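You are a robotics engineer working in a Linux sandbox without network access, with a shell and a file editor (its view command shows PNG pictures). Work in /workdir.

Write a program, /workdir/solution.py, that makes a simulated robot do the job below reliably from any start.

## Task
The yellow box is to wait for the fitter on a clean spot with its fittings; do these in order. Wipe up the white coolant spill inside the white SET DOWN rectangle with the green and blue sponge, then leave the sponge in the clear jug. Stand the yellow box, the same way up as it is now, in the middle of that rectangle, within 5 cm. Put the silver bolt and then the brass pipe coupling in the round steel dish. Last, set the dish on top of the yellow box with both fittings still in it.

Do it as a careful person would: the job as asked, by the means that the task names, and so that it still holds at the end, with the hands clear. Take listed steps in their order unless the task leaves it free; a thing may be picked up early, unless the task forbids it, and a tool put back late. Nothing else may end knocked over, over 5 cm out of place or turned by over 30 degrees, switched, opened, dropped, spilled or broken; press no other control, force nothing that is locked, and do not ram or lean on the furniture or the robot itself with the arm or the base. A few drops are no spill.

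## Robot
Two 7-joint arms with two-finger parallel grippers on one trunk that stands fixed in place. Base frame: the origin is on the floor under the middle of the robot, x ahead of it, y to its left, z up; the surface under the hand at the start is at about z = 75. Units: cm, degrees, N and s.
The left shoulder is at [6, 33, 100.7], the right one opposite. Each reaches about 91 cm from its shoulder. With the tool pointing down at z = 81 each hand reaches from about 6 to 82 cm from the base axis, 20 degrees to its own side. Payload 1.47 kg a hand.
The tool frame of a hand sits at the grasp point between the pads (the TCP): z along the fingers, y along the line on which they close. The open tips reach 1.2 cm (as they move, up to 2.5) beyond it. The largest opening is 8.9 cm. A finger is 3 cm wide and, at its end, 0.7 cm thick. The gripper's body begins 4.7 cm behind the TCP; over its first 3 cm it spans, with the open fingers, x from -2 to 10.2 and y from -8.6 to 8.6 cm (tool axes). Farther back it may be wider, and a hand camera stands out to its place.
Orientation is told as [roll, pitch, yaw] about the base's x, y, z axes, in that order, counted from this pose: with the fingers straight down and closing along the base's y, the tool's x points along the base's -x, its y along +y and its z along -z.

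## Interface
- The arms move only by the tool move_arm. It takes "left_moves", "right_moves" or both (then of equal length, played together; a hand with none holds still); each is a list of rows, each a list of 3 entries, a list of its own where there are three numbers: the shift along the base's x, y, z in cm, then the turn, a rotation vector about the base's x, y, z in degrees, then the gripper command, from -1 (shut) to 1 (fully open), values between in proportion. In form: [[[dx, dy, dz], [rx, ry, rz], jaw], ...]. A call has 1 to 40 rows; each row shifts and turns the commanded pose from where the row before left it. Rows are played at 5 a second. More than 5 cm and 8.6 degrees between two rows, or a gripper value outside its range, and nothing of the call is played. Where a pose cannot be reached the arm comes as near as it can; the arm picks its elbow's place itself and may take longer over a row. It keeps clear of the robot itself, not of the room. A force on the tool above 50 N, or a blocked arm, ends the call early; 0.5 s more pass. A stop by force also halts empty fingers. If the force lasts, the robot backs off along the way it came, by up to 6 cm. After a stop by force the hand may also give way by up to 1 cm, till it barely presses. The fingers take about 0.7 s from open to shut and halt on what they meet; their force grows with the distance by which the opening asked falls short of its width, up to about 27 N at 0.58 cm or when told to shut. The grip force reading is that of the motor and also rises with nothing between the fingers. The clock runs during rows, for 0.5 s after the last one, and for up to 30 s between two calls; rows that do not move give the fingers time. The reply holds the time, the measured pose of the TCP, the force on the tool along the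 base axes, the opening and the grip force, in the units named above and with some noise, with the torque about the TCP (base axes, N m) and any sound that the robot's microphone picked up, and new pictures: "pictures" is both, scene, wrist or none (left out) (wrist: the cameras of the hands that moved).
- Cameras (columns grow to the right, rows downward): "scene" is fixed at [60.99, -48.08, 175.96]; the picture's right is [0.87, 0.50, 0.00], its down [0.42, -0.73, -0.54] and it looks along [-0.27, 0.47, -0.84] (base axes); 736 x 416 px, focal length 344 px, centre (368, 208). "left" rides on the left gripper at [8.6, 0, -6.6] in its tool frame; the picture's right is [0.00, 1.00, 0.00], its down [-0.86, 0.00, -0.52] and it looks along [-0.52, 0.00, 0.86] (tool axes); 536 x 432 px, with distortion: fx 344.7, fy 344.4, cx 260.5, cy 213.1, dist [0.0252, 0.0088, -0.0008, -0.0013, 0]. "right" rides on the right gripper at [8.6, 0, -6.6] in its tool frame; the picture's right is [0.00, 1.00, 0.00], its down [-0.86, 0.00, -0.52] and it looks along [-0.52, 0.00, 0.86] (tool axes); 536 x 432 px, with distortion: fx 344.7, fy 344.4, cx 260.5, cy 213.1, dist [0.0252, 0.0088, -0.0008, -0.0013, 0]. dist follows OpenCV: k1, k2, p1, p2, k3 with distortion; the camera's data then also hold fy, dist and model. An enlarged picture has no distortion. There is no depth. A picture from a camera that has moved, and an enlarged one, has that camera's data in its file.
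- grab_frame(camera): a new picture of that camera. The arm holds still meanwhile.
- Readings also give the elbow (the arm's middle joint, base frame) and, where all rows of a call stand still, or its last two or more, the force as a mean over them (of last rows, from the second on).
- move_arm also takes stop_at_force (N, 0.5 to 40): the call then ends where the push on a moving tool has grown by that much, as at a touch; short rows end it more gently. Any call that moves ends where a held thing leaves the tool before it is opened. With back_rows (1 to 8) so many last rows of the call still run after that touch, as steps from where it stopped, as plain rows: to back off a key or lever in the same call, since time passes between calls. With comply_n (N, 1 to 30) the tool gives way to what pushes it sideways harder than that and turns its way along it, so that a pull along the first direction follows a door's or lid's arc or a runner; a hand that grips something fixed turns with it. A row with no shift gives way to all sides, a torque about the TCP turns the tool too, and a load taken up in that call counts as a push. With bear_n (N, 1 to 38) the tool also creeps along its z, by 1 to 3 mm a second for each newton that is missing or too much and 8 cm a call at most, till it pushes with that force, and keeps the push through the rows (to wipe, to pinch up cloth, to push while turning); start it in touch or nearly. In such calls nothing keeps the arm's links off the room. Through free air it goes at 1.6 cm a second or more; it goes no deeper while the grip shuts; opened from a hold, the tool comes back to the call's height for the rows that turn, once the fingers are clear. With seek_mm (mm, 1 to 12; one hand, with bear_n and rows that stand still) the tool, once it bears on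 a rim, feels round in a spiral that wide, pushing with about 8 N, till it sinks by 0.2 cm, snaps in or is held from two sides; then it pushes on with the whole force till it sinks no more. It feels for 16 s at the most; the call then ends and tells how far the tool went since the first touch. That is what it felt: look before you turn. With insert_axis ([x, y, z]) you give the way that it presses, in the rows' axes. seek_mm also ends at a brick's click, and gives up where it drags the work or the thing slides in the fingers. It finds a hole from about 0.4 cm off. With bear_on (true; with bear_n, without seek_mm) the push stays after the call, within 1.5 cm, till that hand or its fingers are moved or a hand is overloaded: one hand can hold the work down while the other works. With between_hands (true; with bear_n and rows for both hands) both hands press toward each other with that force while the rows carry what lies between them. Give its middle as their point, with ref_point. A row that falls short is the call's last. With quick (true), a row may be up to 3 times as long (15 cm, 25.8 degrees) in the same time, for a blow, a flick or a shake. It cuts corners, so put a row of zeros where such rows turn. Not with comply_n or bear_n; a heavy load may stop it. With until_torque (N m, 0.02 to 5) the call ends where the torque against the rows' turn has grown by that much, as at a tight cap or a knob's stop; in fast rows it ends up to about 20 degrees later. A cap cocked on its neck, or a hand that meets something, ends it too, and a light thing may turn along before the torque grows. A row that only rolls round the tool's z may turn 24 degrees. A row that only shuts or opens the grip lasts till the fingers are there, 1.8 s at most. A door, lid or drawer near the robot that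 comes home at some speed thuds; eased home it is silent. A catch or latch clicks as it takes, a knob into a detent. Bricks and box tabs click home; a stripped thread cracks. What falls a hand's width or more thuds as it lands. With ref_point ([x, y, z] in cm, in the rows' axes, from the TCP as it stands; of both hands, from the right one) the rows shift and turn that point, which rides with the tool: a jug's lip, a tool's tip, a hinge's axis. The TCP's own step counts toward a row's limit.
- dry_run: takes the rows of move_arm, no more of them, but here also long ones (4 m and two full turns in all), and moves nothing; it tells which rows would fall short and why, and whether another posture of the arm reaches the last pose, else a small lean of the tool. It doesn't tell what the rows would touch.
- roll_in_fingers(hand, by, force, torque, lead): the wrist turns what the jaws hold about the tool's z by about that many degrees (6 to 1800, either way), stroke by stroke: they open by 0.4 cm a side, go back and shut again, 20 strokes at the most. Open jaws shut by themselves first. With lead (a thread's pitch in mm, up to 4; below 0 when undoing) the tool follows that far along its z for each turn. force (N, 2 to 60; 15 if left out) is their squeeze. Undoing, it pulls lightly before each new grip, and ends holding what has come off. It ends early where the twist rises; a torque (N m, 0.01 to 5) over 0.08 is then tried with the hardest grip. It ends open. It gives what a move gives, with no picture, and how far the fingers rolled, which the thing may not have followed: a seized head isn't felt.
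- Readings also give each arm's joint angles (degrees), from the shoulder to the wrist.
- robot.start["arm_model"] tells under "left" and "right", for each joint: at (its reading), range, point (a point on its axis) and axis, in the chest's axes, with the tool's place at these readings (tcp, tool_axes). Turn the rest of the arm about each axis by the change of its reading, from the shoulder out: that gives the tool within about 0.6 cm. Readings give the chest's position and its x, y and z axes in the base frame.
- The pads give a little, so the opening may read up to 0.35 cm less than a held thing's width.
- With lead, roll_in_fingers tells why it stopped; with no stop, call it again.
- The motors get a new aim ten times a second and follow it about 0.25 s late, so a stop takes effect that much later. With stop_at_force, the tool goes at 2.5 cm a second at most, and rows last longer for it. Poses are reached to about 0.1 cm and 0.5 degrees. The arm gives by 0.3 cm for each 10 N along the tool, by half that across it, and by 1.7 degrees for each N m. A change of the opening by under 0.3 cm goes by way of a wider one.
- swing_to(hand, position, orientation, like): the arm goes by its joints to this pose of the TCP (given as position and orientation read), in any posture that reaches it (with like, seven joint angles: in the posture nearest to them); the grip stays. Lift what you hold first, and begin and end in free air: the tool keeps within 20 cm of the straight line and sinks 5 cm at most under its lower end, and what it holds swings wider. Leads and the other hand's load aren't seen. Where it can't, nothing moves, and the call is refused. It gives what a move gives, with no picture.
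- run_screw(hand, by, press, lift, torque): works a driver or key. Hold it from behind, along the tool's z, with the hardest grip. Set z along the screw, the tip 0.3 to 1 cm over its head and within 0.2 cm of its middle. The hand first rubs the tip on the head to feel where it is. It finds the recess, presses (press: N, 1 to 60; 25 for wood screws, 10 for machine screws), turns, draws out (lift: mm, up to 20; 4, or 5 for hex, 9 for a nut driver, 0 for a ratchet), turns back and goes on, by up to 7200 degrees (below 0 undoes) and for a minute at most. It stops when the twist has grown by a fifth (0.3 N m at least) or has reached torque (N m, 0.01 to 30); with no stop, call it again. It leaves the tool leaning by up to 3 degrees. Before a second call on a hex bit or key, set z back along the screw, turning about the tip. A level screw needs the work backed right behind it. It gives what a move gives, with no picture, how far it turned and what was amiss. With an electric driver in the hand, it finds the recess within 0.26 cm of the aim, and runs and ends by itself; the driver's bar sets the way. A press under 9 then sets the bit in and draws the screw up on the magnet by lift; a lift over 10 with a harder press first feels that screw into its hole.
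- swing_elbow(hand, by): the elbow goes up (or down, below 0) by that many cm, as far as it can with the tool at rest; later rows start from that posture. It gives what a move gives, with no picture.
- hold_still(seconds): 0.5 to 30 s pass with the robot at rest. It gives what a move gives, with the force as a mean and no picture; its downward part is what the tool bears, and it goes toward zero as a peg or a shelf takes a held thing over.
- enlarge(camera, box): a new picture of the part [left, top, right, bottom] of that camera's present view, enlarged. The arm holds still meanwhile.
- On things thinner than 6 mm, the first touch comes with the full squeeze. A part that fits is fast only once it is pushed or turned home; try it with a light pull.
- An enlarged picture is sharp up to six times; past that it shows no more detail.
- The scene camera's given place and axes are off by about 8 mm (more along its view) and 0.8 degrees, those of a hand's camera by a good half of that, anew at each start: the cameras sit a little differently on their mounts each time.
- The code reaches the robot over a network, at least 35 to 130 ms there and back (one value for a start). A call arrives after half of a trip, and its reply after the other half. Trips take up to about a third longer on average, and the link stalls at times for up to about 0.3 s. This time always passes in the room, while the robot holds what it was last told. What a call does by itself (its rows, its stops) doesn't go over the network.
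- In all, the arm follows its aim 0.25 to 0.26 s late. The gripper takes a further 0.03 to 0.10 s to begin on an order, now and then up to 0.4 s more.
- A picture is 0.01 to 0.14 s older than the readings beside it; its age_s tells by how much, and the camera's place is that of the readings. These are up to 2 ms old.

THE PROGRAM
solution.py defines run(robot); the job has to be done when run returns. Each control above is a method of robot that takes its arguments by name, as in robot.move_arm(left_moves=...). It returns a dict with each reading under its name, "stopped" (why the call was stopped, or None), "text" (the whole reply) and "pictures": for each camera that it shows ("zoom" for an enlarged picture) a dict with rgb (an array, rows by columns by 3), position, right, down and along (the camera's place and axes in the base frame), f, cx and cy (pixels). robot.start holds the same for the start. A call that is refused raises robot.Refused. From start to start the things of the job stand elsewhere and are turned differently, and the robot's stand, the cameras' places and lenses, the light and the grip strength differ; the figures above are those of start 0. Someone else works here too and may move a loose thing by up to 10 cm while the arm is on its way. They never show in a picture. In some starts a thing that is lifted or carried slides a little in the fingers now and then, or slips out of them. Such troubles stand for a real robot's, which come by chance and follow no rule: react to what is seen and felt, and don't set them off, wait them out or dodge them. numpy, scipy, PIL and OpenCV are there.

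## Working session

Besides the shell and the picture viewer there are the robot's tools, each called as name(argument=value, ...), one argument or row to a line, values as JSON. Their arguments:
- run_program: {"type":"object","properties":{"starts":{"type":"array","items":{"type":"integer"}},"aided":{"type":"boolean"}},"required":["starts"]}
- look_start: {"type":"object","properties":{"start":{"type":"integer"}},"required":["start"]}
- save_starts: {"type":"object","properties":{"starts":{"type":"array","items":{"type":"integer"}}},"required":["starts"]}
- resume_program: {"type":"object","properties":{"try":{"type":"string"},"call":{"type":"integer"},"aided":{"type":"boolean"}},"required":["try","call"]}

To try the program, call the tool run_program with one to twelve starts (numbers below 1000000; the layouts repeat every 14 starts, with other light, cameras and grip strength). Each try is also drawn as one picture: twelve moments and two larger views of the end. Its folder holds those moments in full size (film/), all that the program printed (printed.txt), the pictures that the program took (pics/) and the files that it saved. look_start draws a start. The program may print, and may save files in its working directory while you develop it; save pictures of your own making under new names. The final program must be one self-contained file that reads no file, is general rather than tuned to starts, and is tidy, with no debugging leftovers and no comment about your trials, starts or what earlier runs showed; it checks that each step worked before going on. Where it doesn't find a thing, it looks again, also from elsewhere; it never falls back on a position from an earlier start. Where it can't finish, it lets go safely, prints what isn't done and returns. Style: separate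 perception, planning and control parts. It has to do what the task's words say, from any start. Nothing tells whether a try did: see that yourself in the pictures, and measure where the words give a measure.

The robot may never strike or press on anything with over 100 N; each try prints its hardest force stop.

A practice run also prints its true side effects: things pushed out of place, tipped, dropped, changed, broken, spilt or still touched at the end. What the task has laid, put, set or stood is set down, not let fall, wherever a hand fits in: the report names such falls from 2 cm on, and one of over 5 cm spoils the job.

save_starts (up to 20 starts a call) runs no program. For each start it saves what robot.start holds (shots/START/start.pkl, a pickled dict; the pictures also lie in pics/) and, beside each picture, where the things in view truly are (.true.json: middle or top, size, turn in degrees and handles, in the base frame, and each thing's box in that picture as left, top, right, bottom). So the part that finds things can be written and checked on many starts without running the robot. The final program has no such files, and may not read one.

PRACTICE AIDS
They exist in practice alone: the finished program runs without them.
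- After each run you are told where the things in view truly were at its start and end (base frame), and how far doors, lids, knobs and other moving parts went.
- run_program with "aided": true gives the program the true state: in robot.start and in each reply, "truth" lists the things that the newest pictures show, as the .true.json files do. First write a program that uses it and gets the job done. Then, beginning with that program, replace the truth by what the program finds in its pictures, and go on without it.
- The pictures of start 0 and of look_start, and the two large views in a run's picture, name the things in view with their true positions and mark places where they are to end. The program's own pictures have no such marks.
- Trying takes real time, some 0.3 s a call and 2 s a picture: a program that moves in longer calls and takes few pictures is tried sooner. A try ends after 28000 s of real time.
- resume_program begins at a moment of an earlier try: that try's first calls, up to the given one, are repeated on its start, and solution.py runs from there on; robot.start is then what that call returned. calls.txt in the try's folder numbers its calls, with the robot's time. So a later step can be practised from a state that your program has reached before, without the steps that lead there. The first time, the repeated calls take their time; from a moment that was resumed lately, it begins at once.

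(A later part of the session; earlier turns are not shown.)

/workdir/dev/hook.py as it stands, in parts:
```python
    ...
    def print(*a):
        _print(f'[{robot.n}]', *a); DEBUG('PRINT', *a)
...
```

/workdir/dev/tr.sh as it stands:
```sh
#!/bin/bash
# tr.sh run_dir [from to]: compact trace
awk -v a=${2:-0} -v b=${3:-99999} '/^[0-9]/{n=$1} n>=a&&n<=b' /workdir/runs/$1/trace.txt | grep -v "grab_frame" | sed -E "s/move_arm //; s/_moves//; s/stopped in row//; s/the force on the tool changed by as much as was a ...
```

run_program(
  starts=[5,7,10,12],
  aided=true,
)

```text
start 5: the program ran to its end; ended at 451 s after 207 calls; force stops 0; side effects: none; picture: runs/010_start5/film.png
truly, at the start (base frame, cm): sponge middle [56.4, -9.0, 76.6]; measuring jug middle [31.2, 19.0, 82.2], turned -103.0 degrees; yellow box middle [57.0, -27.2, 85.8], turned 0.0 degrees; fixture table set-down area top [61.0, 22.0, 75.0], turned 180.0 degrees; bolt middle [28.5, -7.7, 75.9], turned 27.0 degrees; steel parts dish middle [31.7, -23.8, 77.1], turned 90.0 degrees; brass coupling middle [46.9, -6.1, 76.4], turned 84.0 degrees
truly, at the end (base frame, cm): sponge middle [31.4, 20.4, 80.1]; measuring jug middle [31.2, 18.9, 82.2], turned -103.0 degrees; yellow box middle [57.0, -27.2, 85.8], turned 0.0 degrees; fixture table set-down area top [61.0, 22.0, 75.0], turned 180.0 degrees; bolt middle [28.5, -7.7, 75.9], turned 27.0 degrees; steel parts dish middle [31.7, -23.8, 77.1], turned 90.0 degrees; brass coupling middle [46.9, -6.1, 76.4], turned 84.0 degrees
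truly, parts that move: outer green start button slides from 0 (shut) to 4 (open) mm: -0 at the start, -0 to -0 on the way, -0 at the end; blue reset button slides from 0 (shut) to 4 (open) mm: -0 at the start, -0 to -0 on the way, -0 at the end; red emergency stop slides from 0 (shut) to 8 (open) mm: 0 at the start, 0 to 0 on the way, 0 at the end
[100] Setback: the box isn't where it was
[116] Setback: the box isn't where it was
[132] Setback: the box isn't where it was
[148] Setback: the box isn't where it was
[164] Setback: the box isn't where it was
[180] Setback: the box isn't where it was
[196] Setback: the box isn't where it was
[207] Stopped, as 7 tries were not enough: the box is not in the middle of the rectangle; the bolt is not in the dish; the coupling is not in the dish; the dish is not on the box.

start 7: the program ran to its end; ended at 570 s after 252 calls; force stops 0; side effects: none; picture: runs/010_start7/film.png
truly, at the start (base frame, cm): sponge middle [59.3, -2.5, 76.6]; measuring jug middle [30.0, 14.3, 82.2], turned -15.0 degrees; yellow box middle [52.0, -35.4, 85.8], turned 0.0 degrees; fixture table set-down area top [56.0, 12.0, 75.0], turned 180.0 degrees; bolt middle [48.1, -9.8, 75.9], turned 41.0 degrees; steel parts dish middle [32.3, -34.9, 77.1], turned -147.0 degrees; brass coupling middle [30.5, -20.1, 76.4], turned -3.0 degrees; steel bush middle [71.2, -3.9, 77.9], turned 180.0 degrees
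truly, at the end (base frame, cm): sponge middle [28.6, 14.7, 80.1]; measuring jug middle [30.0, 14.3, 82.2], turned -15.0 degrees; yellow box middle [56.1, 13.9, 85.8], turned 8.0 degrees; bolt middle [59.6, 14.6, 98.9], turned 110.0 degrees; steel parts dish middle [56.5, 13.4, 98.7], turned -89.0 degrees; brass coupling middle [55.9, 11.6, 99.4], turned -38.0 degrees
truly, parts that move: outer green start button slides from 0 (shut) to 4 (open) mm: -0 at the start, -0 to -0 on the way, -0 at the end; blue reset button slides from 0 (shut) to 4 (open) mm: -0 at the start, -0 to -0 on the way, -0 at the end; red emergency stop slides from 0 (shut) to 8 (open) mm: 0 at the start, 0 to 0 on the way, 0 at the end; power switch turns from 0 (shut) to 90 (open) degrees: 90 at the start, 90 to 90 on the way, 90 at the end
[76] Setback: the left arm stopped: it fell short
[90] Setback: the left arm stopped: it fell short
[109] Setback: the fingers met something on the way to the box
[159] Setback: the bolt isn't in the hand
[252] The job is done.

start 10: the program ran to its end; ended at 474 s after 225 calls; force stops 0; side effects: none; picture: runs/010_start10/film.png
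truly, at the start (base frame, cm): sponge middle [57.9, -4.5, 76.6]; measuring jug middle [29.8, 25.0, 82.2], turned 57.0 degrees; yellow box middle [52.0, -23.2, 85.8], turned 0.0 degrees; fixture table set-down area top [56.0, 22.0, 75.0], turned 180.0 degrees; bolt middle [48.2, 1.6, 75.9], turned 147.0 degrees; steel parts dish middle [29.4, -9.7, 77.1], turned -141.0 degrees; brass coupling middle [35.9, 8.9, 76.4], turned -39.0 degrees
truly, at the end (base frame, cm): sponge middle [29.0, 23.6, 80.1]; measuring jug middle [29.8, 25.0, 82.2], turned 57.0 degrees; yellow box middle [57.0, 19.4, 85.8], turned 0.0 degrees; bolt middle [54.8, 19.3, 98.9], turned 91.0 degrees; steel parts dish middle [57.8, 18.7, 98.7], turned 179.0 degrees; brass coupling middle [59.4, 18.5, 99.4], turned -95.0 degrees
truly, parts that move: outer green start button slides from 0 (shut) to 4 (open) mm: -0 at the start, -0 to -0 on the way, -0 at the end; blue reset button slides from 0 (shut) to 4 (open) mm: -0 at the start, -0 to -0 on the way, -0 at the end; red emergency stop slides from 0 (shut) to 8 (open) mm: 0 at the start, 0 to 0 on the way, 0 at the end; power switch turns from 0 (shut) to 90 (open) degrees: 90 at the start, 90 to 90 on the way, 90 at the end
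[225] The job is done.

start 12: the program ran to its end; ended at 444 s after 206 calls; force stops 0; side effects: none; picture: runs/010_start12/film.png
truly, at the start (base frame, cm): sponge middle [53.5, -13.1, 76.6]; measuring jug middle [37.4, 33.6, 82.2], turned -4.0 degrees; yellow box middle [62.0, -32.1, 85.8], turned 0.0 degrees; fixture table set-down area top [66.0, 17.0, 75.0], turned -180.0 degrees; bolt middle [45.5, -23.9, 75.9], turned -32.0 degrees; steel parts dish middle [35.9, -39.1, 77.1], turned 7.0 degrees; brass coupling middle [40.3, -9.6, 76.4], turned 111.0 degrees
truly, at the end (base frame, cm): sponge middle [36.3, 33.8, 80.1]; measuring jug middle [37.4, 33.6, 82.2], turned -4.0 degrees; yellow box middle [62.0, -32.1, 85.8], turned 0.0 degrees; fixture table set-down area top [66.0, 17.0, 75.0], turned -180.0 degrees; bolt middle [45.5, -23.9, 75.9], turned -32.0 degrees; steel parts dish middle [35.9, -39.1, 77.1], turned 7.0 degrees; brass coupling middle [40.3, -9.6, 76.4], turned 111.0 degrees
truly, parts that move: outer green start button slides from 0 (shut) to 4 (open) mm: -0 at the start, -0 to -0 on the way, -0 at the end; blue reset button slides from 0 (shut) to 4 (open) mm: -0 at the start, -0 to -0 on the way, -0 at the end; red emergency stop slides from 0 (shut) to 8 (open) mm: 0 at the start, 0 to 0 on the way, 0 at the end; power switch turns from 0 (shut) to 90 (open) degrees: 90 at the start, 90 to 90 on the way, 90 at the end
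[95] Setback: there is no way to take the sponge
[106] Setback: there is no way to take the sponge
[132] Setback: there is no way to take the sponge
[143] Setback: there is no way to take the sponge
[169] Setback: there is no way to take the sponge
[180] Setback: there is no way to take the sponge
[206] Stopped, as 7 tries were not enough: the sponge is not in the jug; the box is not in the middle of the rectangle; the bolt is not in the dish; the coupling is not in the dish; the dish is not on the box.
```

```bash
cd /workdir && W=170 dev/tr.sh 010_start5 20 102 | grep -v swing_to
```

```text
20 t41.2 {'right': 5} r p[56.37,-5.85,90.75] o[0.1,-15.0,-88.4] F[0.0,0.7,0.4] gap2.48 g0.1 q[34,29,-1,87,-13,72,-54]
21 t42.0 {'right': 1} r p[56.48,-5.91,90.76] o[0.1,-15.0,-88.9] F[0.2,0.4,-0.6] gap2.48 g0.2 q[34,29,-1,87,-13,72,-53]
22 t47.8 {'right': 26, F: 5.0} r p[56.48,-8.52,81.26] o[0.1,-15.0,-88.9] F[0.9,-0.4,-0.5] gap2.48 g0.1 q[32,33,-1,97,-15,58,-52]
23 t49.8 {'right': 11, F: 6.0} r p[56.56,-8.39,80.51] o[0.2,-14.9,-88.9] F[-0.5,-0.9,4.1] gap2.48 g0.0 q[32,34,-1,97,-15,57,-52] STOP  7: TOUCH
24 t51.7 {'right': 6} r p[56.68,-2.52,80.53] o[0.3,-15.1,-89.0] F[0.1,-2.4,4.9] gap2.48 g0.1 q[35,40,0,86,-14,63,-48]
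      TRUTH sponge [56.4, -9.0, 76.6] -> [56.5, -3.4, 76.8] yaw None tilt None
25 t53.9 {'right': 8} r p[56.33,-0.13,105.74] o[0.0,-14.9,-88.8] F[1.0,0.7,-0.5] gap2.48 g0.1 q[38,40,2,45,-13,104,-54]
26 t56.2 {'right': 5} r p[56.31,-0.14,105.79] o[0.2,-14.9,-88.8] F[-0.1,0.7,-0.4] gap8.88 g0.1 q[38,40,2,45,-13,104,-54]
   # box [(0.96, [57.0, -27.2]), (0.0, None)]
   # sponge [(0.93, [56.5, -3.4]), (0.0, None)]
   # dish [(0.57, [31.8, -24.0]), (0.15, [56.2, -32.8])]
   # jug [(0.4, [31.5, 20.4]), (0.0, None)]
   # in jug 0.0
   # coupling [(0.89, [47.0, -6.2]), (-0.0, [23.8, -32.0])]
   # bolt [(0.73, [28.7, -7.8]), (0.16, [33.2, -29.3])]
   # spill 1450 0.7753393144697492
   # undone ['spill', 'sponge', 'box', 'bolt', 'coupling', 'dish']
   # errand spill sponge  left [56.5 -3.4 78.4] [  36.   42.   -0.   88.    0.   50. -142.]
40 t88.5 {'left': 4} l p[56.61,-3.23,88.29] o[0.0,0.3,2.2] F[0.6,0.1,-0.7] gap8.9 g0.1 q[33,34,4,84,-2,63,-141]
   # again sponge 1.0 (array([-0.11,  0.15,  0.  ]), 0)
42 t89.9 {'left': 3} l p[56.61,-3.19,88.27] o[-0.1,0.2,2.2] F[-0.4,-0.6,-0.8] gap8.9 g0.0 q[33,34,4,84,-2,62,-141]
43 t90.8 {'left': 1} l p[56.56,-3.08,88.39] o[-0.1,0.2,2.2] F[-0.6,0.2,0.6] gap8.9 g0.0 q[32,34,4,84,-2,62,-141]
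44 t96.6 {'left': 26, F: 5.0} l p[56.46,-3.25,78.4] o[-0.1,0.2,2.2] F[-0.1,0.8,-0.1] gap8.9 g0.0 q[34,42,2,88,-2,50,-141]
45 t98.4 {'left': 4} l p[56.51,-3.29,78.58] o[-0.3,-0.1,2.2] F[0.6,-0.4,3.4] gap4.84 g7.5 q[34,41,2,89,-2,50,-141]
46 t99.6 {'left': 3} l p[56.39,-3.19,81.42] o[-0.2,0.0,2.2] F[0.4,0.4,0.0] gap4.76 g5.2 q[34,38,3,88,-2,53,-141]
      TRUTH sponge [56.5, -3.3, 76.6] -> [56.4, -3.2, 79.1] yaw None tilt None
47 t101.6 {'left': 6} l p[60.93,11.67,80.31] o[0.0,0.1,45.1] F[0.0,-0.9,-0.2] gap4.76 g6.0 q[28,34,-8,98,6,48,-118]
      TRUTH sponge [56.4, -3.2, 79.1] -> [60.9, 11.6, 78.0] yaw None tilt None
48 t103.8 {'left': 13, F: 5.0} l p[61.07,11.62,78.63] o[0.0,0.0,45.1] F[-0.5,0.1,3.0] gap4.8 g7.0 q[28,36,-7,98,6,46,-118] STOP  8: TOUCH
      TRUTH sponge [60.9, 11.6, 78.0] -> [61.0, 11.6, 76.6] yaw None tilt None
49 t112.4 {'left': 40} l p[63.86,23.29,78.61] o[-0.1,0.1,45.0] F[0.2,-2.2,2.9] gap4.8 g6.8 q[17,35,-8,99,7,46,-130]
      TRUTH sponge [61.0, 11.6, 76.6] -> [63.9, 23.2, 76.6] yaw None tilt None
50 t116.8 {'left': 19} l p[60.8,12.07,78.55] o[0.1,-0.1,45.2] F[-0.3,2.2,3.1] gap4.8 g7.6 q[26,35,-6,99,5,46,-117]
      TRUTH sponge [63.9, 23.2, 76.6] -> [60.8, 12.1, 76.6] yaw None tilt None
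51 t117.8 {'left': 1} l p[60.8,11.94,81.42] o[0.1,0.0,45.1] F[1.3,0.6,-0.1] gap4.8 g5.9 q[26,32,-6,98,4,49,-116]
      TRUTH sponge [60.8, 12.1, 76.6] -> [60.8, 11.9, 79.1] yaw None tilt None
52 t119.8 {'left': 6} l p[58.83,8.21,81.34] o[0.0,0.2,90.0] F[0.5,0.4,-1.1] gap4.8 g5.6 q[37,33,-14,100,10,49,-71]
      TRUTH sponge [60.8, 11.9, 79.1] -> [58.8, 8.2, 79.0] yaw None tilt None
53 t122.4 {'left': 15, F: 3.5} l p[58.95,8.09,78.73] o[0.0,0.2,89.8] F[-0.5,-0.1,1.9] gap4.81 g6.8 q[36,36,-13,100,11,46,-72] STOP  10: TOUCH
      TRUTH sponge [58.8, 8.2, 79.0] -> [59.0, 8.1, 76.7] yaw None tilt None
54 t124.2 {'left': 4} l p[58.91,8.11,78.69] o[0.0,0.2,89.8] F[-1.0,-0.8,0.3] gap8.57 g0.1 q[36,35,-13,100,11,46,-72]
55 t127.0 {'left': 7} l p[59.0,8.1,105.96] o[0.1,-0.2,90.2] F[0.2,-0.3,0.6] gap8.57 g0.1 q[35,23,-13,71,5,86,-68]
56 t129.0 {'left': 3} l p[59.02,8.11,106.08] o[0.1,-0.2,90.2] F[0.2,0.0,0.7] gap8.87 g0.1 q[35,24,-13,71,5,86,-68]
   # box [(0.97, [57.1, -27.2]), (0.0, None)]
   # sponge [(0.98, [58.9, 8.2]), (0.0, None)]
   # dish [(0.56, [31.8, -24.0]), (0.16, [56.2, -32.8])]
   # jug [(0.39, [31.5, 20.4]), (0.0, None)]
   # in jug 0.0
   # coupling [(0.89, [47.0, -6.2]), (0.0, [23.8, -32.0])]
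   # bolt [(0.74, [28.7, -7.8]), (0.15, [33.7, -29.3])]
   # spill 0 0.630503795721187
   # undone ['sponge', 'box', 'bolt', 'coupling', 'dish']
   # errand sponge sponge  left [58.9 12.8 77.8] [  -8.   42.   11.  106.   71.   61. -143.]
70 t160.4 {'left': 5} l p[59.02,17.26,85.1] o[-0.2,63.1,90.1] F[-0.4,-0.6,0.7] gap8.87 g0.0 q[-12,32,9,108,66,69,-137]
   # again sponge 1.0 (array([-0.13, -0.13,  0.  ]), 0)
72 t161.8 {'left': 3} l p[58.98,17.33,85.09] o[-0.1,62.9,90.3] F[-0.4,0.0,0.7] gap8.87 g0.1 q[-12,32,8,108,66,69,-137]
73 t162.6 {'left': 1} l p[58.82,17.11,85.08] o[-0.1,62.9,90.3] F[0.6,0.7,-0.2] gap8.87 g0.1 q[-12,32,9,109,66,68,-137]
74 t168.0 {'left': 24, F: 5.0} l p[58.71,12.74,77.78] o[-0.1,63.0,90.3] F[0.8,-0.8,1.1] gap8.87 g0.1 q[-8,42,11,107,70,61,-143]
75 t170.7 {'left': 5} l p[58.77,12.85,77.84] o[-0.4,63.1,90.0] F[0.4,1.1,2.5] gap3.48 g6.1 q[-8,42,11,107,70,61,-143]
      TRUTH sponge [58.9, 8.1, 76.6] -> [58.8, 7.4, 76.6] yaw None tilt None
76 t171.9 {'left': 3} l p[58.6,12.76,80.77] o[-0.2,63.0,90.2] F[0.4,0.5,0.9] gap3.46 g5.8 q[-9,38,12,109,70,62,-140]
      TRUTH sponge [58.8, 7.4, 76.6] -> [58.7, 7.3, 79.1] yaw None tilt None
77 t176.2 {'left': 18} l p[31.27,21.11,101.3] o[0.1,-15.1,100.0] F[-0.7,0.3,-0.1] gap3.46 g5.1 q[-5,-37,31,137,5,84,-62]
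      TRUTH sponge [58.7, 7.3, 79.1] -> [31.3, 21.5, 95.6] yaw None tilt None
   # again jug 0.29 (array([ 0.02, -0.03,  0.  ]), 102)
79 t177.2 {'left': 1} l p[31.35,21.03,101.26] o[0.2,-15.0,99.9] F[0.0,-0.2,-0.8] gap3.46 g5.0 q[-5,-37,31,137,5,84,-61]
80 t184.8 {'left': 35, F: 3.0} l p[31.34,21.09,86.85] o[0.2,-15.0,99.9] F[0.7,-0.6,-0.2] gap3.46 g5.3 q[-6,-27,39,154,6,57,-55]
      TRUTH sponge [31.3, 21.4, 95.6] -> [31.3, 21.4, 81.2] yaw None tilt None
81 t186.7 {'left': 4} l p[31.37,21.07,86.94] o[0.1,-14.9,100.0] F[0.6,0.7,2.6] gap6.83 g0.0 q[-6,-27,39,154,6,57,-55]
      TRUTH sponge [31.3, 21.4, 81.2] -> [31.4, 20.4, 80.1] yaw None tilt None
82 t188.7 {'left': 7} l p[31.61,19.26,105.96] o[0.2,-14.8,100.0] F[-0.4,0.5,-0.9] gap6.9 g0.1 q[-6,-35,32,127,4,91,-60]
83 t190.1 {'left': 3} l p[31.62,19.22,105.97] o[0.2,-14.9,100.0] F[-0.4,0.2,0.1] gap8.9 g0.0 q[-6,-34,32,127,4,91,-60]
   # box [(0.96, [57.0, -27.2]), (0.0, None)]
   # sponge [(0.58, [31.0, 17.1]), (0.0, None)]
   # dish [(0.56, [31.8, -24.0]), (0.15, [56.2, -32.8])]
   # jug [(0.29, [31.5, 20.4]), (0.0, None)]
   # in jug 1.0
   # coupling [(0.89, [47.0, -6.2]), (0.0, [23.8, -32.1])]
   # bolt [(0.73, [28.7, -7.8]), (0.15, [33.5, -29.2])]
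   # spill 0 0.7724407637451116
   # undone ['box', 'bolt', 'coupling', 'dish']
   # errand box box  right [ 54.5 -26.4  96.5] [  32.   -5.  -12.  157. -146.   67.   74.]
97 t219.9 {'right': 4} r p[45.55,-24.89,96.53] o[90.2,0.1,-100.0] F[0.2,0.3,0.0] gap8.88 g0.1 q[36,-21,-2,172,-133,70,69]
   # again box 0.43 (array([ 0.02, -0.05,  0.  ]), 0)
99 t222.2 {'right': 4} r p[45.77,-25.05,112.0] o[90.1,0.1,-100.1] F[-0.4,-0.6,-0.7] gap8.88 g0.1 q[32,-49,-6,164,-122,46,36]
   # PRINT Setback: the box isn't where it was
```

```bash
cd /workdir && W=190 dev/tr.sh 010_start7 62 165 | grep -v -E "^   # (sponge|dish|jug|coupling|bolt|in jug)"
```

```text
62 t150.0 swing_to  l p[30.01,37.05,124.73] o[0.0,0.0,120.2] F[0.3,0.0,-0.8] gap8.87 g0.0 q[-10,-32,0,98,0,114,-70]
63 t151.9 swing_to  l p[35.87,17.76,119.05] o[0.0,17.8,35.1] F[-0.7,0.2,-0.2] gap8.87 g0.0 q[15,-14,0,95,15,111,-125]
65 t155.7 swing_to  l p[47.86,21.87,111.04] o[0.1,20.1,-180.0] F[0.3,0.9,-0.9] gap8.87 g0.0 q[18,-24,0,123,-7,62,20]
67 t158.5 swing_to  l p[30.03,37.0,124.7] o[-0.2,0.0,120.1] F[-0.2,-0.1,0.3] gap8.87 g0.1 q[-10,-33,0,98,0,114,-70]
68 t161.0 swing_to  r p[35.94,-34.2,119.01] o[0.0,18.1,-29.7] F[0.3,-0.2,-1.3] gap8.9 g0.0 q[-6,-15,-2,94,7,118,-156]
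70 t165.7 swing_to  r p[39.88,-14.18,112.98] o[0.0,19.9,-179.9] F[0.6,-0.2,-0.1] gap8.9 g0.1 q[34,-30,1,124,-12,70,37]
72 t168.7 swing_to  r p[30.03,-37.03,124.73] o[0.2,-0.2,-120.0] F[0.0,0.7,0.4] gap8.9 g0.1 q[-10,-32,0,98,0,114,-70]
   # box [(0.96, [51.9, -35.6]), (0.0, None)]
   # spill 0 0.7832068092937658
   # undone ['box', 'bolt', 'coupling', 'dish']
   # errand box box  left [ 49.4 -34.8  96.5] [  73.   57.   -4.   64. -104.   64. -145.]
74 t178.6 swing_to  l p[36.39,-25.28,111.93] o[90.0,0.2,-99.7] F[-0.1,-0.2,0.4] gap8.87 g0.0 q[82,20,0,101,-99,74,-148]
75 t179.4 {'left': 4} l p[36.76,-25.91,110.68] o[90.0,0.1,-99.7] F[0.9,0.6,0.7] gap8.87 g0.0 q[82,22,0,100,-100,74,-147] | left hand out of reach, approached as far as the arm can: row 1 (ro
76 t182.1 swing_to  l p[29.97,36.97,124.68] o[0.1,0.1,119.9] F[-0.3,0.1,-0.5] gap8.87 g0.0 q[-10,-32,0,98,0,114,-70]
   # PRINT Setback: the left arm stopped: it fell short
77 t184.1 swing_to  l p[35.83,17.8,118.95] o[0.2,18.1,35.1] F[0.0,0.2,0.9] gap8.87 g0.2 q[15,-14,0,95,15,111,-125]
79 t187.9 swing_to  l p[47.87,21.81,111.03] o[-0.1,20.1,180.0] F[-0.1,-0.4,-0.5] gap8.87 g0.0 q[18,-24,0,123,-7,62,20]
81 t190.6 swing_to  l p[29.96,37.01,124.67] o[-0.1,-0.1,120.1] F[-0.5,-0.5,0.3] gap8.87 g0.1 q[-10,-33,0,98,0,114,-70]
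82 t193.0 swing_to  r p[35.96,-34.2,119.01] o[0.1,18.2,-29.8] F[-1.5,-0.1,-0.2] gap8.9 g0.1 q[-6,-15,-2,94,7,118,-156]
84 t197.7 swing_to  r p[39.89,-14.17,113.05] o[0.0,20.2,-179.9] F[-0.2,0.1,0.3] gap8.9 g0.1 q[34,-31,1,124,-12,70,37]
86 t200.7 swing_to  r p[30.04,-37.01,124.69] o[0.1,-0.1,-120.1] F[-0.3,-0.1,0.2] gap8.9 g0.1 q[-10,-32,0,98,0,114,-70]
   # box [(0.96, [51.9, -35.6]), (0.0, None)]
   # undone ['box', 'bolt', 'coupling', 'dish']
   # errand box box  left [ 49.4 -34.8  96.5] [  73.   57.   -4.   64. -104.   63.   36.]
88 t207.9 swing_to  l p[36.37,-25.26,112.0] o[-89.7,-0.1,80.2] F[-1.1,0.2,-0.2] gap8.87 g0.0 q[80,19,1,101,-99,74,31]
89 t208.7 {'left': 4} l p[36.73,-25.87,110.71] o[-89.7,-0.1,80.2] F[-0.5,0.0,-0.4] gap8.87 g0.0 q[80,22,1,100,-100,74,32] | left hand out of reach, approached as far as the arm can: row 1 (r
90 t211.6 swing_to  l p[30.02,37.02,124.72] o[-0.1,0.0,120.1] F[-0.2,0.2,0.5] gap8.87 g0.0 q[-10,-32,0,98,0,114,-70]
   # PRINT Setback: the left arm stopped: it fell short
91 t213.4 swing_to  l p[35.87,17.78,118.99] o[0.1,18.2,35.0] F[0.2,0.1,0.6] gap8.87 g0.0 q[15,-14,0,94,15,111,-126]
93 t217.2 swing_to  l p[47.84,21.87,110.98] o[0.0,20.1,-179.8] F[-0.1,0.0,0.1] gap8.87 g0.1 q[18,-24,0,123,-7,62,20]
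95 t219.8 swing_to  l p[30.02,37.04,124.71] o[-0.1,0.1,120.1] F[0.2,-0.5,0.2] gap8.87 g0.0 q[-10,-32,0,98,0,114,-70]
96 t222.3 swing_to  r p[35.97,-34.19,119.01] o[-0.1,18.1,-29.9] F[0.5,-0.3,-0.4] gap8.9 g0.1 q[-6,-15,-2,94,7,118,-156]
98 t227.0 swing_to  r p[39.88,-14.19,112.98] o[0.0,20.1,-179.9] F[-0.8,-0.3,-0.2] gap8.9 g0.1 q[34,-31,1,124,-12,70,37]
100 t229.9 swing_to  r p[30.0,-37.02,124.7] o[0.1,0.2,-120.2] F[-0.1,0.3,0.0] gap8.9 g0.0 q[-10,-33,0,98,0,114,-70]
   # box [(0.96, [51.9, -35.6]), (0.0, None)]
   # undone ['box', 'bolt', 'coupling', 'dish']
   # errand box box  left [ 49.2 -33.8  96.5] [  71.   49.   -5.   78. -116.   55. -134.]
102 t237.9 swing_to  l p[36.46,-22.77,111.99] o[90.0,0.0,-110.0] F[-0.3,-0.1,0.4] gap8.87 g0.0 q[77,9,0,114,-109,63,-142]
103 t240.1 {'left': 4} l p[40.65,-30.66,96.51] o[90.0,0.0,-110.0] F[-0.3,-0.5,0.1] gap8.87 g0.1 q[76,38,0,96,-116,66,-130]
   # again box 0.52 (array([-0.  , -0.01,  0.  ]), 0)
105 t242.4 {'left': 5} l p[40.65,-30.66,96.53] o[90.0,0.0,-110.0] F[0.1,0.5,0.4] gap2.97 g0.0 q[76,38,0,96,-116,66,-130]
106 t247.0 {'left': 24, F: 5.0} l p[48.11,-33.36,96.54] o[90.0,0.0,-110.0] F[0.3,0.1,-0.3] gap2.97 g0.2 q[70,47,-2,81,-117,58,-134] STOP  20: TOUCH
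107 t249.2 {'left': 8} l p[40.76,-30.73,111.9] o[89.8,0.1,-110.0] F[0.1,0.4,-0.3] gap2.97 g0.0 q[74,25,0,92,-108,59,-148]
108 t251.2 {'left': 5} l p[40.8,-30.7,111.94] o[89.9,0.0,-110.0] F[-0.1,-0.5,0.1] gap8.84 g0.1 q[74,25,0,92,-108,59,-147]
109 t254.1 swing_to  l p[29.97,36.99,124.73] o[-0.1,-0.2,120.0] F[0.1,0.7,-0.4] gap8.84 g0.2 q[-10,-32,0,98,0,114,-70]
   # PRINT Setback: the fingers met something on the way to the box
110 t256.1 swing_to  l p[35.81,17.79,119.01] o[0.0,18.2,35.1] F[-1.0,-1.0,0.3] gap8.84 g0.0 q[15,-14,0,95,15,111,-126]
112 t259.9 swing_to  l p[47.84,21.81,111.07] o[0.2,19.9,-179.6] F[0.1,-0.9,-0.5] gap8.84 g0.0 q[18,-24,0,123,-7,62,20]
114 t263.3 swing_to  l p[30.03,36.97,124.67] o[0.0,-0.2,120.1] F[0.2,-0.4,-0.2] gap8.84 g0.1 q[-10,-32,0,98,0,114,-69]
115 t265.8 swing_to  r p[36.0,-34.17,119.02] o[0.0,17.9,-29.7] F[0.4,-0.1,-0.5] gap8.9 g0.1 q[-6,-15,-2,94,7,118,-156]
117 t270.4 swing_to  r p[39.91,-14.18,113.03] o[0.2,20.1,-179.7] F[0.3,0.2,0.5] gap8.9 g0.0 q[34,-30,1,124,-12,70,37]
119 t273.4 swing_to  r p[30.0,-37.02,124.71] o[0.0,0.1,-119.9] F[-0.2,-0.9,-0.1] gap8.9 g0.0 q[-10,-33,0,98,0,114,-70]
   # box [(0.96, [51.9, -35.6]), (0.0, None)]
   # undone ['box', 'bolt', 'coupling', 'dish']
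   # errand box box  left [ 49.2 -33.8  96.5] [  71.   49.   -5.   78. -117.   55.   46.]
121 t281.4 swing_to  l p[36.51,-22.87,112.02] o[-89.8,-0.1,69.8] F[-0.8,-0.7,0.2] gap8.84 g0.1 q[75,9,2,114,-109,63,37]
122 t283.6 {'left': 4} l p[40.85,-30.7,96.54] o[-89.8,-0.1,69.8] F[0.6,0.1,0.1] gap8.84 g0.1 q[76,38,-1,96,-115,65,50]
   # again box 0.51 (array([-0.02,  0.02,  0.  ]), 0)
124 t286.5 {'left': 5} l p[40.84,-30.7,96.41] o[-89.8,-0.1,69.8] F[0.1,-0.2,-0.6] gap3.02 g0.1 q[76,38,-1,96,-115,65,50]
125 t291.9 {'left': 24, F: 5.0} l p[49.24,-33.85,96.51] o[-89.8,-0.1,69.8] F[-0.2,0.0,0.5] gap3.02 g0.0 q[69,49,-2,78,-117,56,45]
126 t293.7 {'left': 4} l p[49.22,-33.86,96.52] o[-89.8,0.0,69.8] F[0.0,-0.3,0.0] gap0.19 g24.7 q[69,49,-2,78,-117,56,46]
127 t294.9 {'left': 2} l p[49.27,-33.79,98.21] o[-88.8,-0.2,69.8] F[0.3,-0.2,-10.3] gap0.19 g23.9 q[69,47,-2,78,-116,54,43]
      TRUTH yellow box [52.0, -35.5, 85.8] -> [51.7, -35.2, 87.4] yaw 0.0 tilt 2
128 t296.2 hold_still {'seconds': 0.8} l p[49.29,-33.79,98.22] o[-89.7,-0.2,69.7] F[-0.2,-0.5,-10.9] gap0.19 g25.1 q[69,47,-2,78,-117,55,44] r p[30.03,-37.0,124.7] o[0.0,0.1,-120.0] F[-0.2,0
129 t302.3 {'left': 22} l p[53.03,15.0,98.48] o[-90.1,0.1,77.8] F[0.7,-1.2,-9.3] gap0.19 g24.3 q[51,-10,-25,156,-163,60,77]
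      TRUTH yellow box [51.9, -35.3, 87.5] -> [55.9, 13.8, 87.8] yaw 8.0 tilt 1
130 t303.7 hold_still {'seconds': 0.8} l p[53.01,15.1,98.41] o[-90.1,0.0,78.0] F[-0.3,0.7,-10.4] gap0.19 g24.7 q[51,-10,-25,156,-163,60,77] r p[30.03,-36.98,124.7] o[0.0,0.1,-120.0] F[0.3,-0
131 t306.4 {'left': 13, F: 8.0} l p[53.08,15.09,96.48] o[-90.6,0.0,77.9] F[-0.2,-0.5,-8.7] gap0.19 g24.6 q[51,-5,-25,156,-164,64,80] STOP  10: TOUCH
      TRUTH yellow box [55.9, 13.9, 87.7] -> [56.1, 13.9, 85.8] yaw 8.0 tilt 0
132 t308.5 {'left': 3} l p[53.04,15.19,96.38] o[-89.9,0.0,77.9] F[-1.6,-0.1,0.3] gap2.01 g0.1 q[51,-6,-25,156,-164,63,80]
133 t310.7 {'left': 8} l p[44.2,16.97,111.89] o[-89.4,0.1,78.3] F[0.3,-0.2,1.0] gap2.01 g0.2 q[42,-50,-15,162,-140,33,43]
134 t312.8 {'left': 5} l p[44.29,17.01,111.91] o[-89.4,0.2,78.3] F[0.0,-0.6,0.0] gap8.88 g0.0 q[42,-50,-15,162,-141,33,44]
135 t316.3 swing_to  l p[42.04,13.01,122.73] o[-0.1,-0.2,119.8] F[-0.6,-0.1,-0.1] gap8.88 g0.0 q[30,-4,-1,78,0,106,-31]
136 t318.0 swing_to  l p[30.02,37.01,124.7] o[-0.1,0.0,120.0] F[-0.3,0.1,-0.4] gap8.88 g0.1 q[-10,-32,0,98,0,114,-70]
137 t320.1 swing_to  l p[35.86,17.75,119.04] o[-0.2,18.1,34.8] F[0.9,0.0,0.7] gap8.88 g0.1 q[15,-14,0,95,15,111,-126]
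139 t323.8 swing_to  l p[47.87,21.87,110.97] o[-0.2,20.0,-179.9] F[-0.6,-0.4,0.4] gap8.88 g0.1 q[18,-24,0,123,-7,62,20]
141 t326.5 swing_to  l p[29.98,37.01,124.66] o[0.1,0.0,120.0] F[-0.8,0.1,0.0] gap8.88 g0.0 q[-10,-32,0,98,0,114,-70]
142 t328.9 swing_to  r p[36.03,-34.17,118.99] o[0.1,17.8,-29.7] F[-0.3,-0.1,0.2] gap8.9 g0.0 q[-6,-15,-2,94,7,118,-156]
144 t333.6 swing_to  r p[39.88,-14.15,113.01] o[-0.1,20.1,-179.8] F[-0.1,-0.1,0.7] gap8.9 g0.1 q[34,-31,1,124,-12,70,37]
146 t336.6 swing_to  r p[30.0,-37.02,124.7] o[0.2,-0.2,-120.1] F[-0.2,-0.1,-1.1] gap8.9 g0.0 q[-10,-33,0,98,0,114,-70]
   # box [(0.88, [55.8, 13.8]), (0.0, None)]
   # undone ['bolt', 'coupling', 'dish']
   # errand bolt bolt  right [47.9 -9.9 77.6] [ 29.  20.   0. 127.  -0.  34. 168.]
148 t346.2 swing_to  r p[47.92,-9.91,106.01] o[-0.1,0.2,40.5] F[0.0,0.7,0.3] gap8.9 g0.1 q[19,0,10,102,0,78,168]
149 t347.9 {'right': 5} r p[48.04,-9.98,87.64] o[-0.1,0.2,40.5] F[-0.2,0.8,-0.1] gap8.9 g0.0 q[19,8,10,123,-2,49,170]
   # again bolt 0.58 (array([0.25, 0.28, 0.  ]), 1)
151 t350.3 {'right': 5} r p[48.02,-10.03,87.62] o[-0.1,0.1,40.5] F[0.3,0.5,-0.4] gap3.57 g0.0 q[19,8,10,123,-2,49,170]
152 t351.3 {'right': 1} r p[48.2,-9.76,87.58] o[-0.1,0.2,41.3] F[-0.2,-0.4,0.2] gap3.57 g0.0 q[19,9,10,122,-2,49,169]
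153 t357.1 {'right': 26, F: 5.0} r p[48.17,-9.62,77.66] o[-0.1,0.1,41.3] F[-0.2,0.5,-0.5] gap3.57 g0.0 q[21,20,8,126,-5,34,172]
      TRUTH bolt [48.1, -9.8, 75.9] -> [41.9, -11.8, 75.9] yaw 48.0 tilt 0
154 t358.8 {'right': 4} r p[48.16,-9.62,77.65] o[-0.1,0.1,41.3] F[0.3,0.9,-0.2] gap0.0 g22.2 q[21,20,8,126,-5,34,172]
155 t360.0 {'right': 3} r p[48.11,-9.61,80.58] o[-0.1,0.1,41.3] F[0.9,0.7,-1.0] gap0.0 g22.4 q[21,16,9,125,-4,38,171]
156 t361.8 {'right': 4} r p[48.11,-9.6,80.58] o[-0.1,0.1,41.3] F[-0.1,0.2,-0.3] gap3.59 g0.0 q[21,16,9,125,-4,38,171]
157 t363.8 {'right': 6} r p[48.07,-9.66,106.13] o[-0.2,0.0,41.2] F[-0.5,0.1,0.6] gap3.59 g0.0 q[20,0,9,101,0,79,168]
158 t365.8 {'right': 5} r p[48.06,-9.65,106.11] o[-0.1,0.1,41.3] F[0.1,0.6,-0.8] gap8.86 g0.0 q[20,0,9,101,0,79,168]
159 t371.2 swing_to  r p[29.99,-36.98,124.67] o[0.1,0.2,-120.0] F[1.1,0.3,-0.9] gap8.86 g0.1 q[-10,-33,0,98,0,114,-70]
   # PRINT Setback: the bolt isn't in the hand
160 t373.1 swing_to  l p[35.86,17.74,118.98] o[0.1,17.9,35.1] F[-0.6,0.4,0.7] gap8.88 g0.1 q[15,-14,1,95,15,111,-125]
162 t376.8 swing_to  l p[47.89,21.84,111.0] o[0.2,19.9,-180.0] F[0.5,-0.9,-0.4] gap8.88 g0.1 q[18,-24,0,123,-6,62,20]
164 t379.5 swing_to  l p[29.99,36.98,124.75] o[0.1,0.1,120.2] F[-0.6,0.3,0.0] gap8.88 g0.0 q[-10,-32,0,98,0,114,-69]
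165 t381.9 swing_to  r p[35.97,-34.18,118.97] o[0.0,18.1,-29.9] F[0.4,0.7,0.2] gap8.86 g0.1 q[-6,-15,-2,94,7,118,-156]
```

```bash
cd /workdir && grep -E "^(75|89) " runs/010_start7/trace.txt | cut -c150-; grep -n "^75\b\|^ *75 " runs/010_start7/calls.txt | head; python3 -c "
import pickle,numpy as np
s=pickle.load(open('shots/7/start.pkl','rb'))
for h in ('left','right'): print(s['arm_model'][h]['range'])
"; W=170 dev/tr.sh 010_start12 55 135 | grep -v -E "^   # (dish|jug|coupling|bolt|box)|swing_to"
```

```text
-147] | left hand out of reach, approached as far as the arm can: row 1 (row 1: the arm would meet the other arm; short by 2.9 cm and 0.0 degrees)
,32] | left hand out of reach, approached as far as the arm can: row 1 (row 1: the arm would meet the other arm; short by 2.9 cm and 0.0 degrees)
75:75 179.4 s move_arm
[[-175.0, 175.0], [-116.0, 118.0], [-175.0, 175.0], [-3.0, 181.0], [-175.0, 175.0], [-95.0, 178.0], [-175.0, 175.0]]
[[-175.0, 175.0], [-116.0, 118.0], [-175.0, 175.0], [-3.0, 181.0], [-175.0, 175.0], [-95.0, 178.0], [-175.0, 175.0]]
55 t124.6 {'left': 8} l p[55.86,7.14,106.08] o[-0.1,-0.1,29.8] F[-1.1,-0.6,0.1] gap8.59 g0.1 q[25,17,3,80,-1,83,-122]
56 t125.8 {'left': 3} l p[55.86,7.16,105.95] o[0.0,0.0,29.8] F[-0.3,-0.9,-0.6] gap8.89 g0.0 q[25,17,3,80,-1,83,-122]
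   # sponge [(0.98, [63.9, 3.3]), (0.0, None)]
   # in jug 0.0
   # spill 0 0.6034966643662296
   # undone ['sponge', 'box', 'bolt', 'coupling', 'dish']
   # errand sponge sponge  left [59.9  0.9 77.8] [ 57.  47. -13.  98. -75.  55. 138.]
70 t157.6 {'left': 5} l p[55.89,-1.14,85.25] o[0.0,63.0,-148.6] F[-0.2,0.4,0.3] gap8.89 g0.1 q[60,36,-10,103,-71,62,133]
   # again sponge 1.0 (array([ 0.05, -0.02,  0.  ]), -1)
72 t158.9 {'left': 3} l p[55.89,-1.17,85.17] o[-0.1,62.8,-148.9] F[0.0,0.0,-0.3] gap8.89 g0.2 q[60,36,-10,103,-71,62,132]
73 t159.8 {'left': 1} l p[55.93,-1.18,85.05] o[-0.1,62.8,-149.4] F[-0.7,0.3,0.5] gap8.89 g0.1 q[60,36,-10,103,-72,62,133]
74 t165.2 {'left': 24, F: 5.0} l p[59.89,0.79,77.64] o[-0.2,62.8,-149.4] F[0.1,0.4,-0.3] gap8.89 g0.1 q[56,47,-12,98,-76,56,138]
75 t167.3 {'left': 5} l p[59.8,0.84,77.75] o[0.1,63.0,-149.2] F[-0.9,-0.5,2.4] gap3.46 g6.0 q[57,47,-12,98,-76,56,138]
      TRUTH sponge [63.9, 3.3, 76.6] -> [64.4, 3.6, 76.6] yaw None tilt None
76 t168.5 {'left': 3} l p[59.9,0.88,80.72] o[0.0,62.8,-149.3] F[-0.2,0.5,0.3] gap3.48 g5.4 q[57,43,-12,100,-75,56,135]
      TRUTH sponge [64.4, 3.6, 76.6] -> [64.5, 3.6, 79.2] yaw None tilt None
77 t172.9 {'left': 19} l p[35.92,33.35,101.2] o[0.1,-15.0,-140.1] F[0.3,-0.7,-0.7] gap3.48 g6.0 q[44,-34,-41,132,-10,86,52]
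      TRUTH sponge [64.5, 3.6, 79.2] -> [35.8, 33.2, 95.6] yaw None tilt None
   # again jug 0.25 (array([ 0.1 , -0.09,  0.  ]), 4)
79 t173.9 {'left': 1} l p[35.95,33.23,101.29] o[0.0,-14.9,-140.1] F[-0.1,-0.9,-1.3] gap3.48 g5.4 q[44,-34,-41,132,-10,86,52]
80 t181.4 {'left': 35, F: 3.0} l p[35.61,33.29,86.87] o[-0.1,-15.0,-140.1] F[-0.9,0.4,0.1] gap3.48 g5.0 q[47,-25,-52,149,-12,60,46]
      TRUTH sponge [35.8, 33.1, 95.6] -> [35.5, 33.2, 81.2] yaw None tilt None
81 t183.0 {'left': 4} l p[35.69,33.36,86.99] o[0.1,-14.8,-140.2] F[-1.5,0.0,3.7] gap6.84 g0.1 q[46,-26,-52,149,-12,60,46]
      TRUTH sponge [35.5, 33.2, 81.2] -> [36.3, 33.8, 80.2] yaw None tilt None
82 t185.0 {'left': 7} l p[37.19,34.67,106.08] o[0.0,-14.8,-140.1] F[0.4,-0.2,0.1] gap6.91 g0.1 q[46,-32,-42,122,-10,93,51]
83 t186.3 {'left': 3} l p[37.21,34.65,106.07] o[0.0,-14.9,-140.0] F[0.5,1.1,0.4] gap8.87 g0.2 q[46,-32,-42,122,-10,93,51]
   # sponge [(0.61, [36.3, 33.9]), (0.0, None)]
   # in jug 0.06896551724137931
   # spill 0 0.7493443754313319
   # undone ['sponge', 'box', 'bolt', 'coupling', 'dish']
   # PRINT Setback: there is no way to take the sponge
   # sponge [(0.6, [36.4, 33.8]), (0.0, None)]
   # in jug 0.08333333333333333
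   # spill 0 0.7492523579480102
   # undone ['sponge', 'box', 'bolt', 'coupling', 'dish']
   # PRINT Setback: there is no way to take the sponge
   # sponge [(0.54, [33.2, 34.3]), (0.0, None)]
   # in jug 0.06779661016949153
   # sponge [(0.75, [36.4, 33.8]), (0.0, None)]
   # in jug 0.06779661016949153
   # spill 0 0.8187255578559927
   # undone ['sponge', 'box', 'bolt', 'coupling', 'dish']
   # PRINT Setback: there is no way to take the sponge
```

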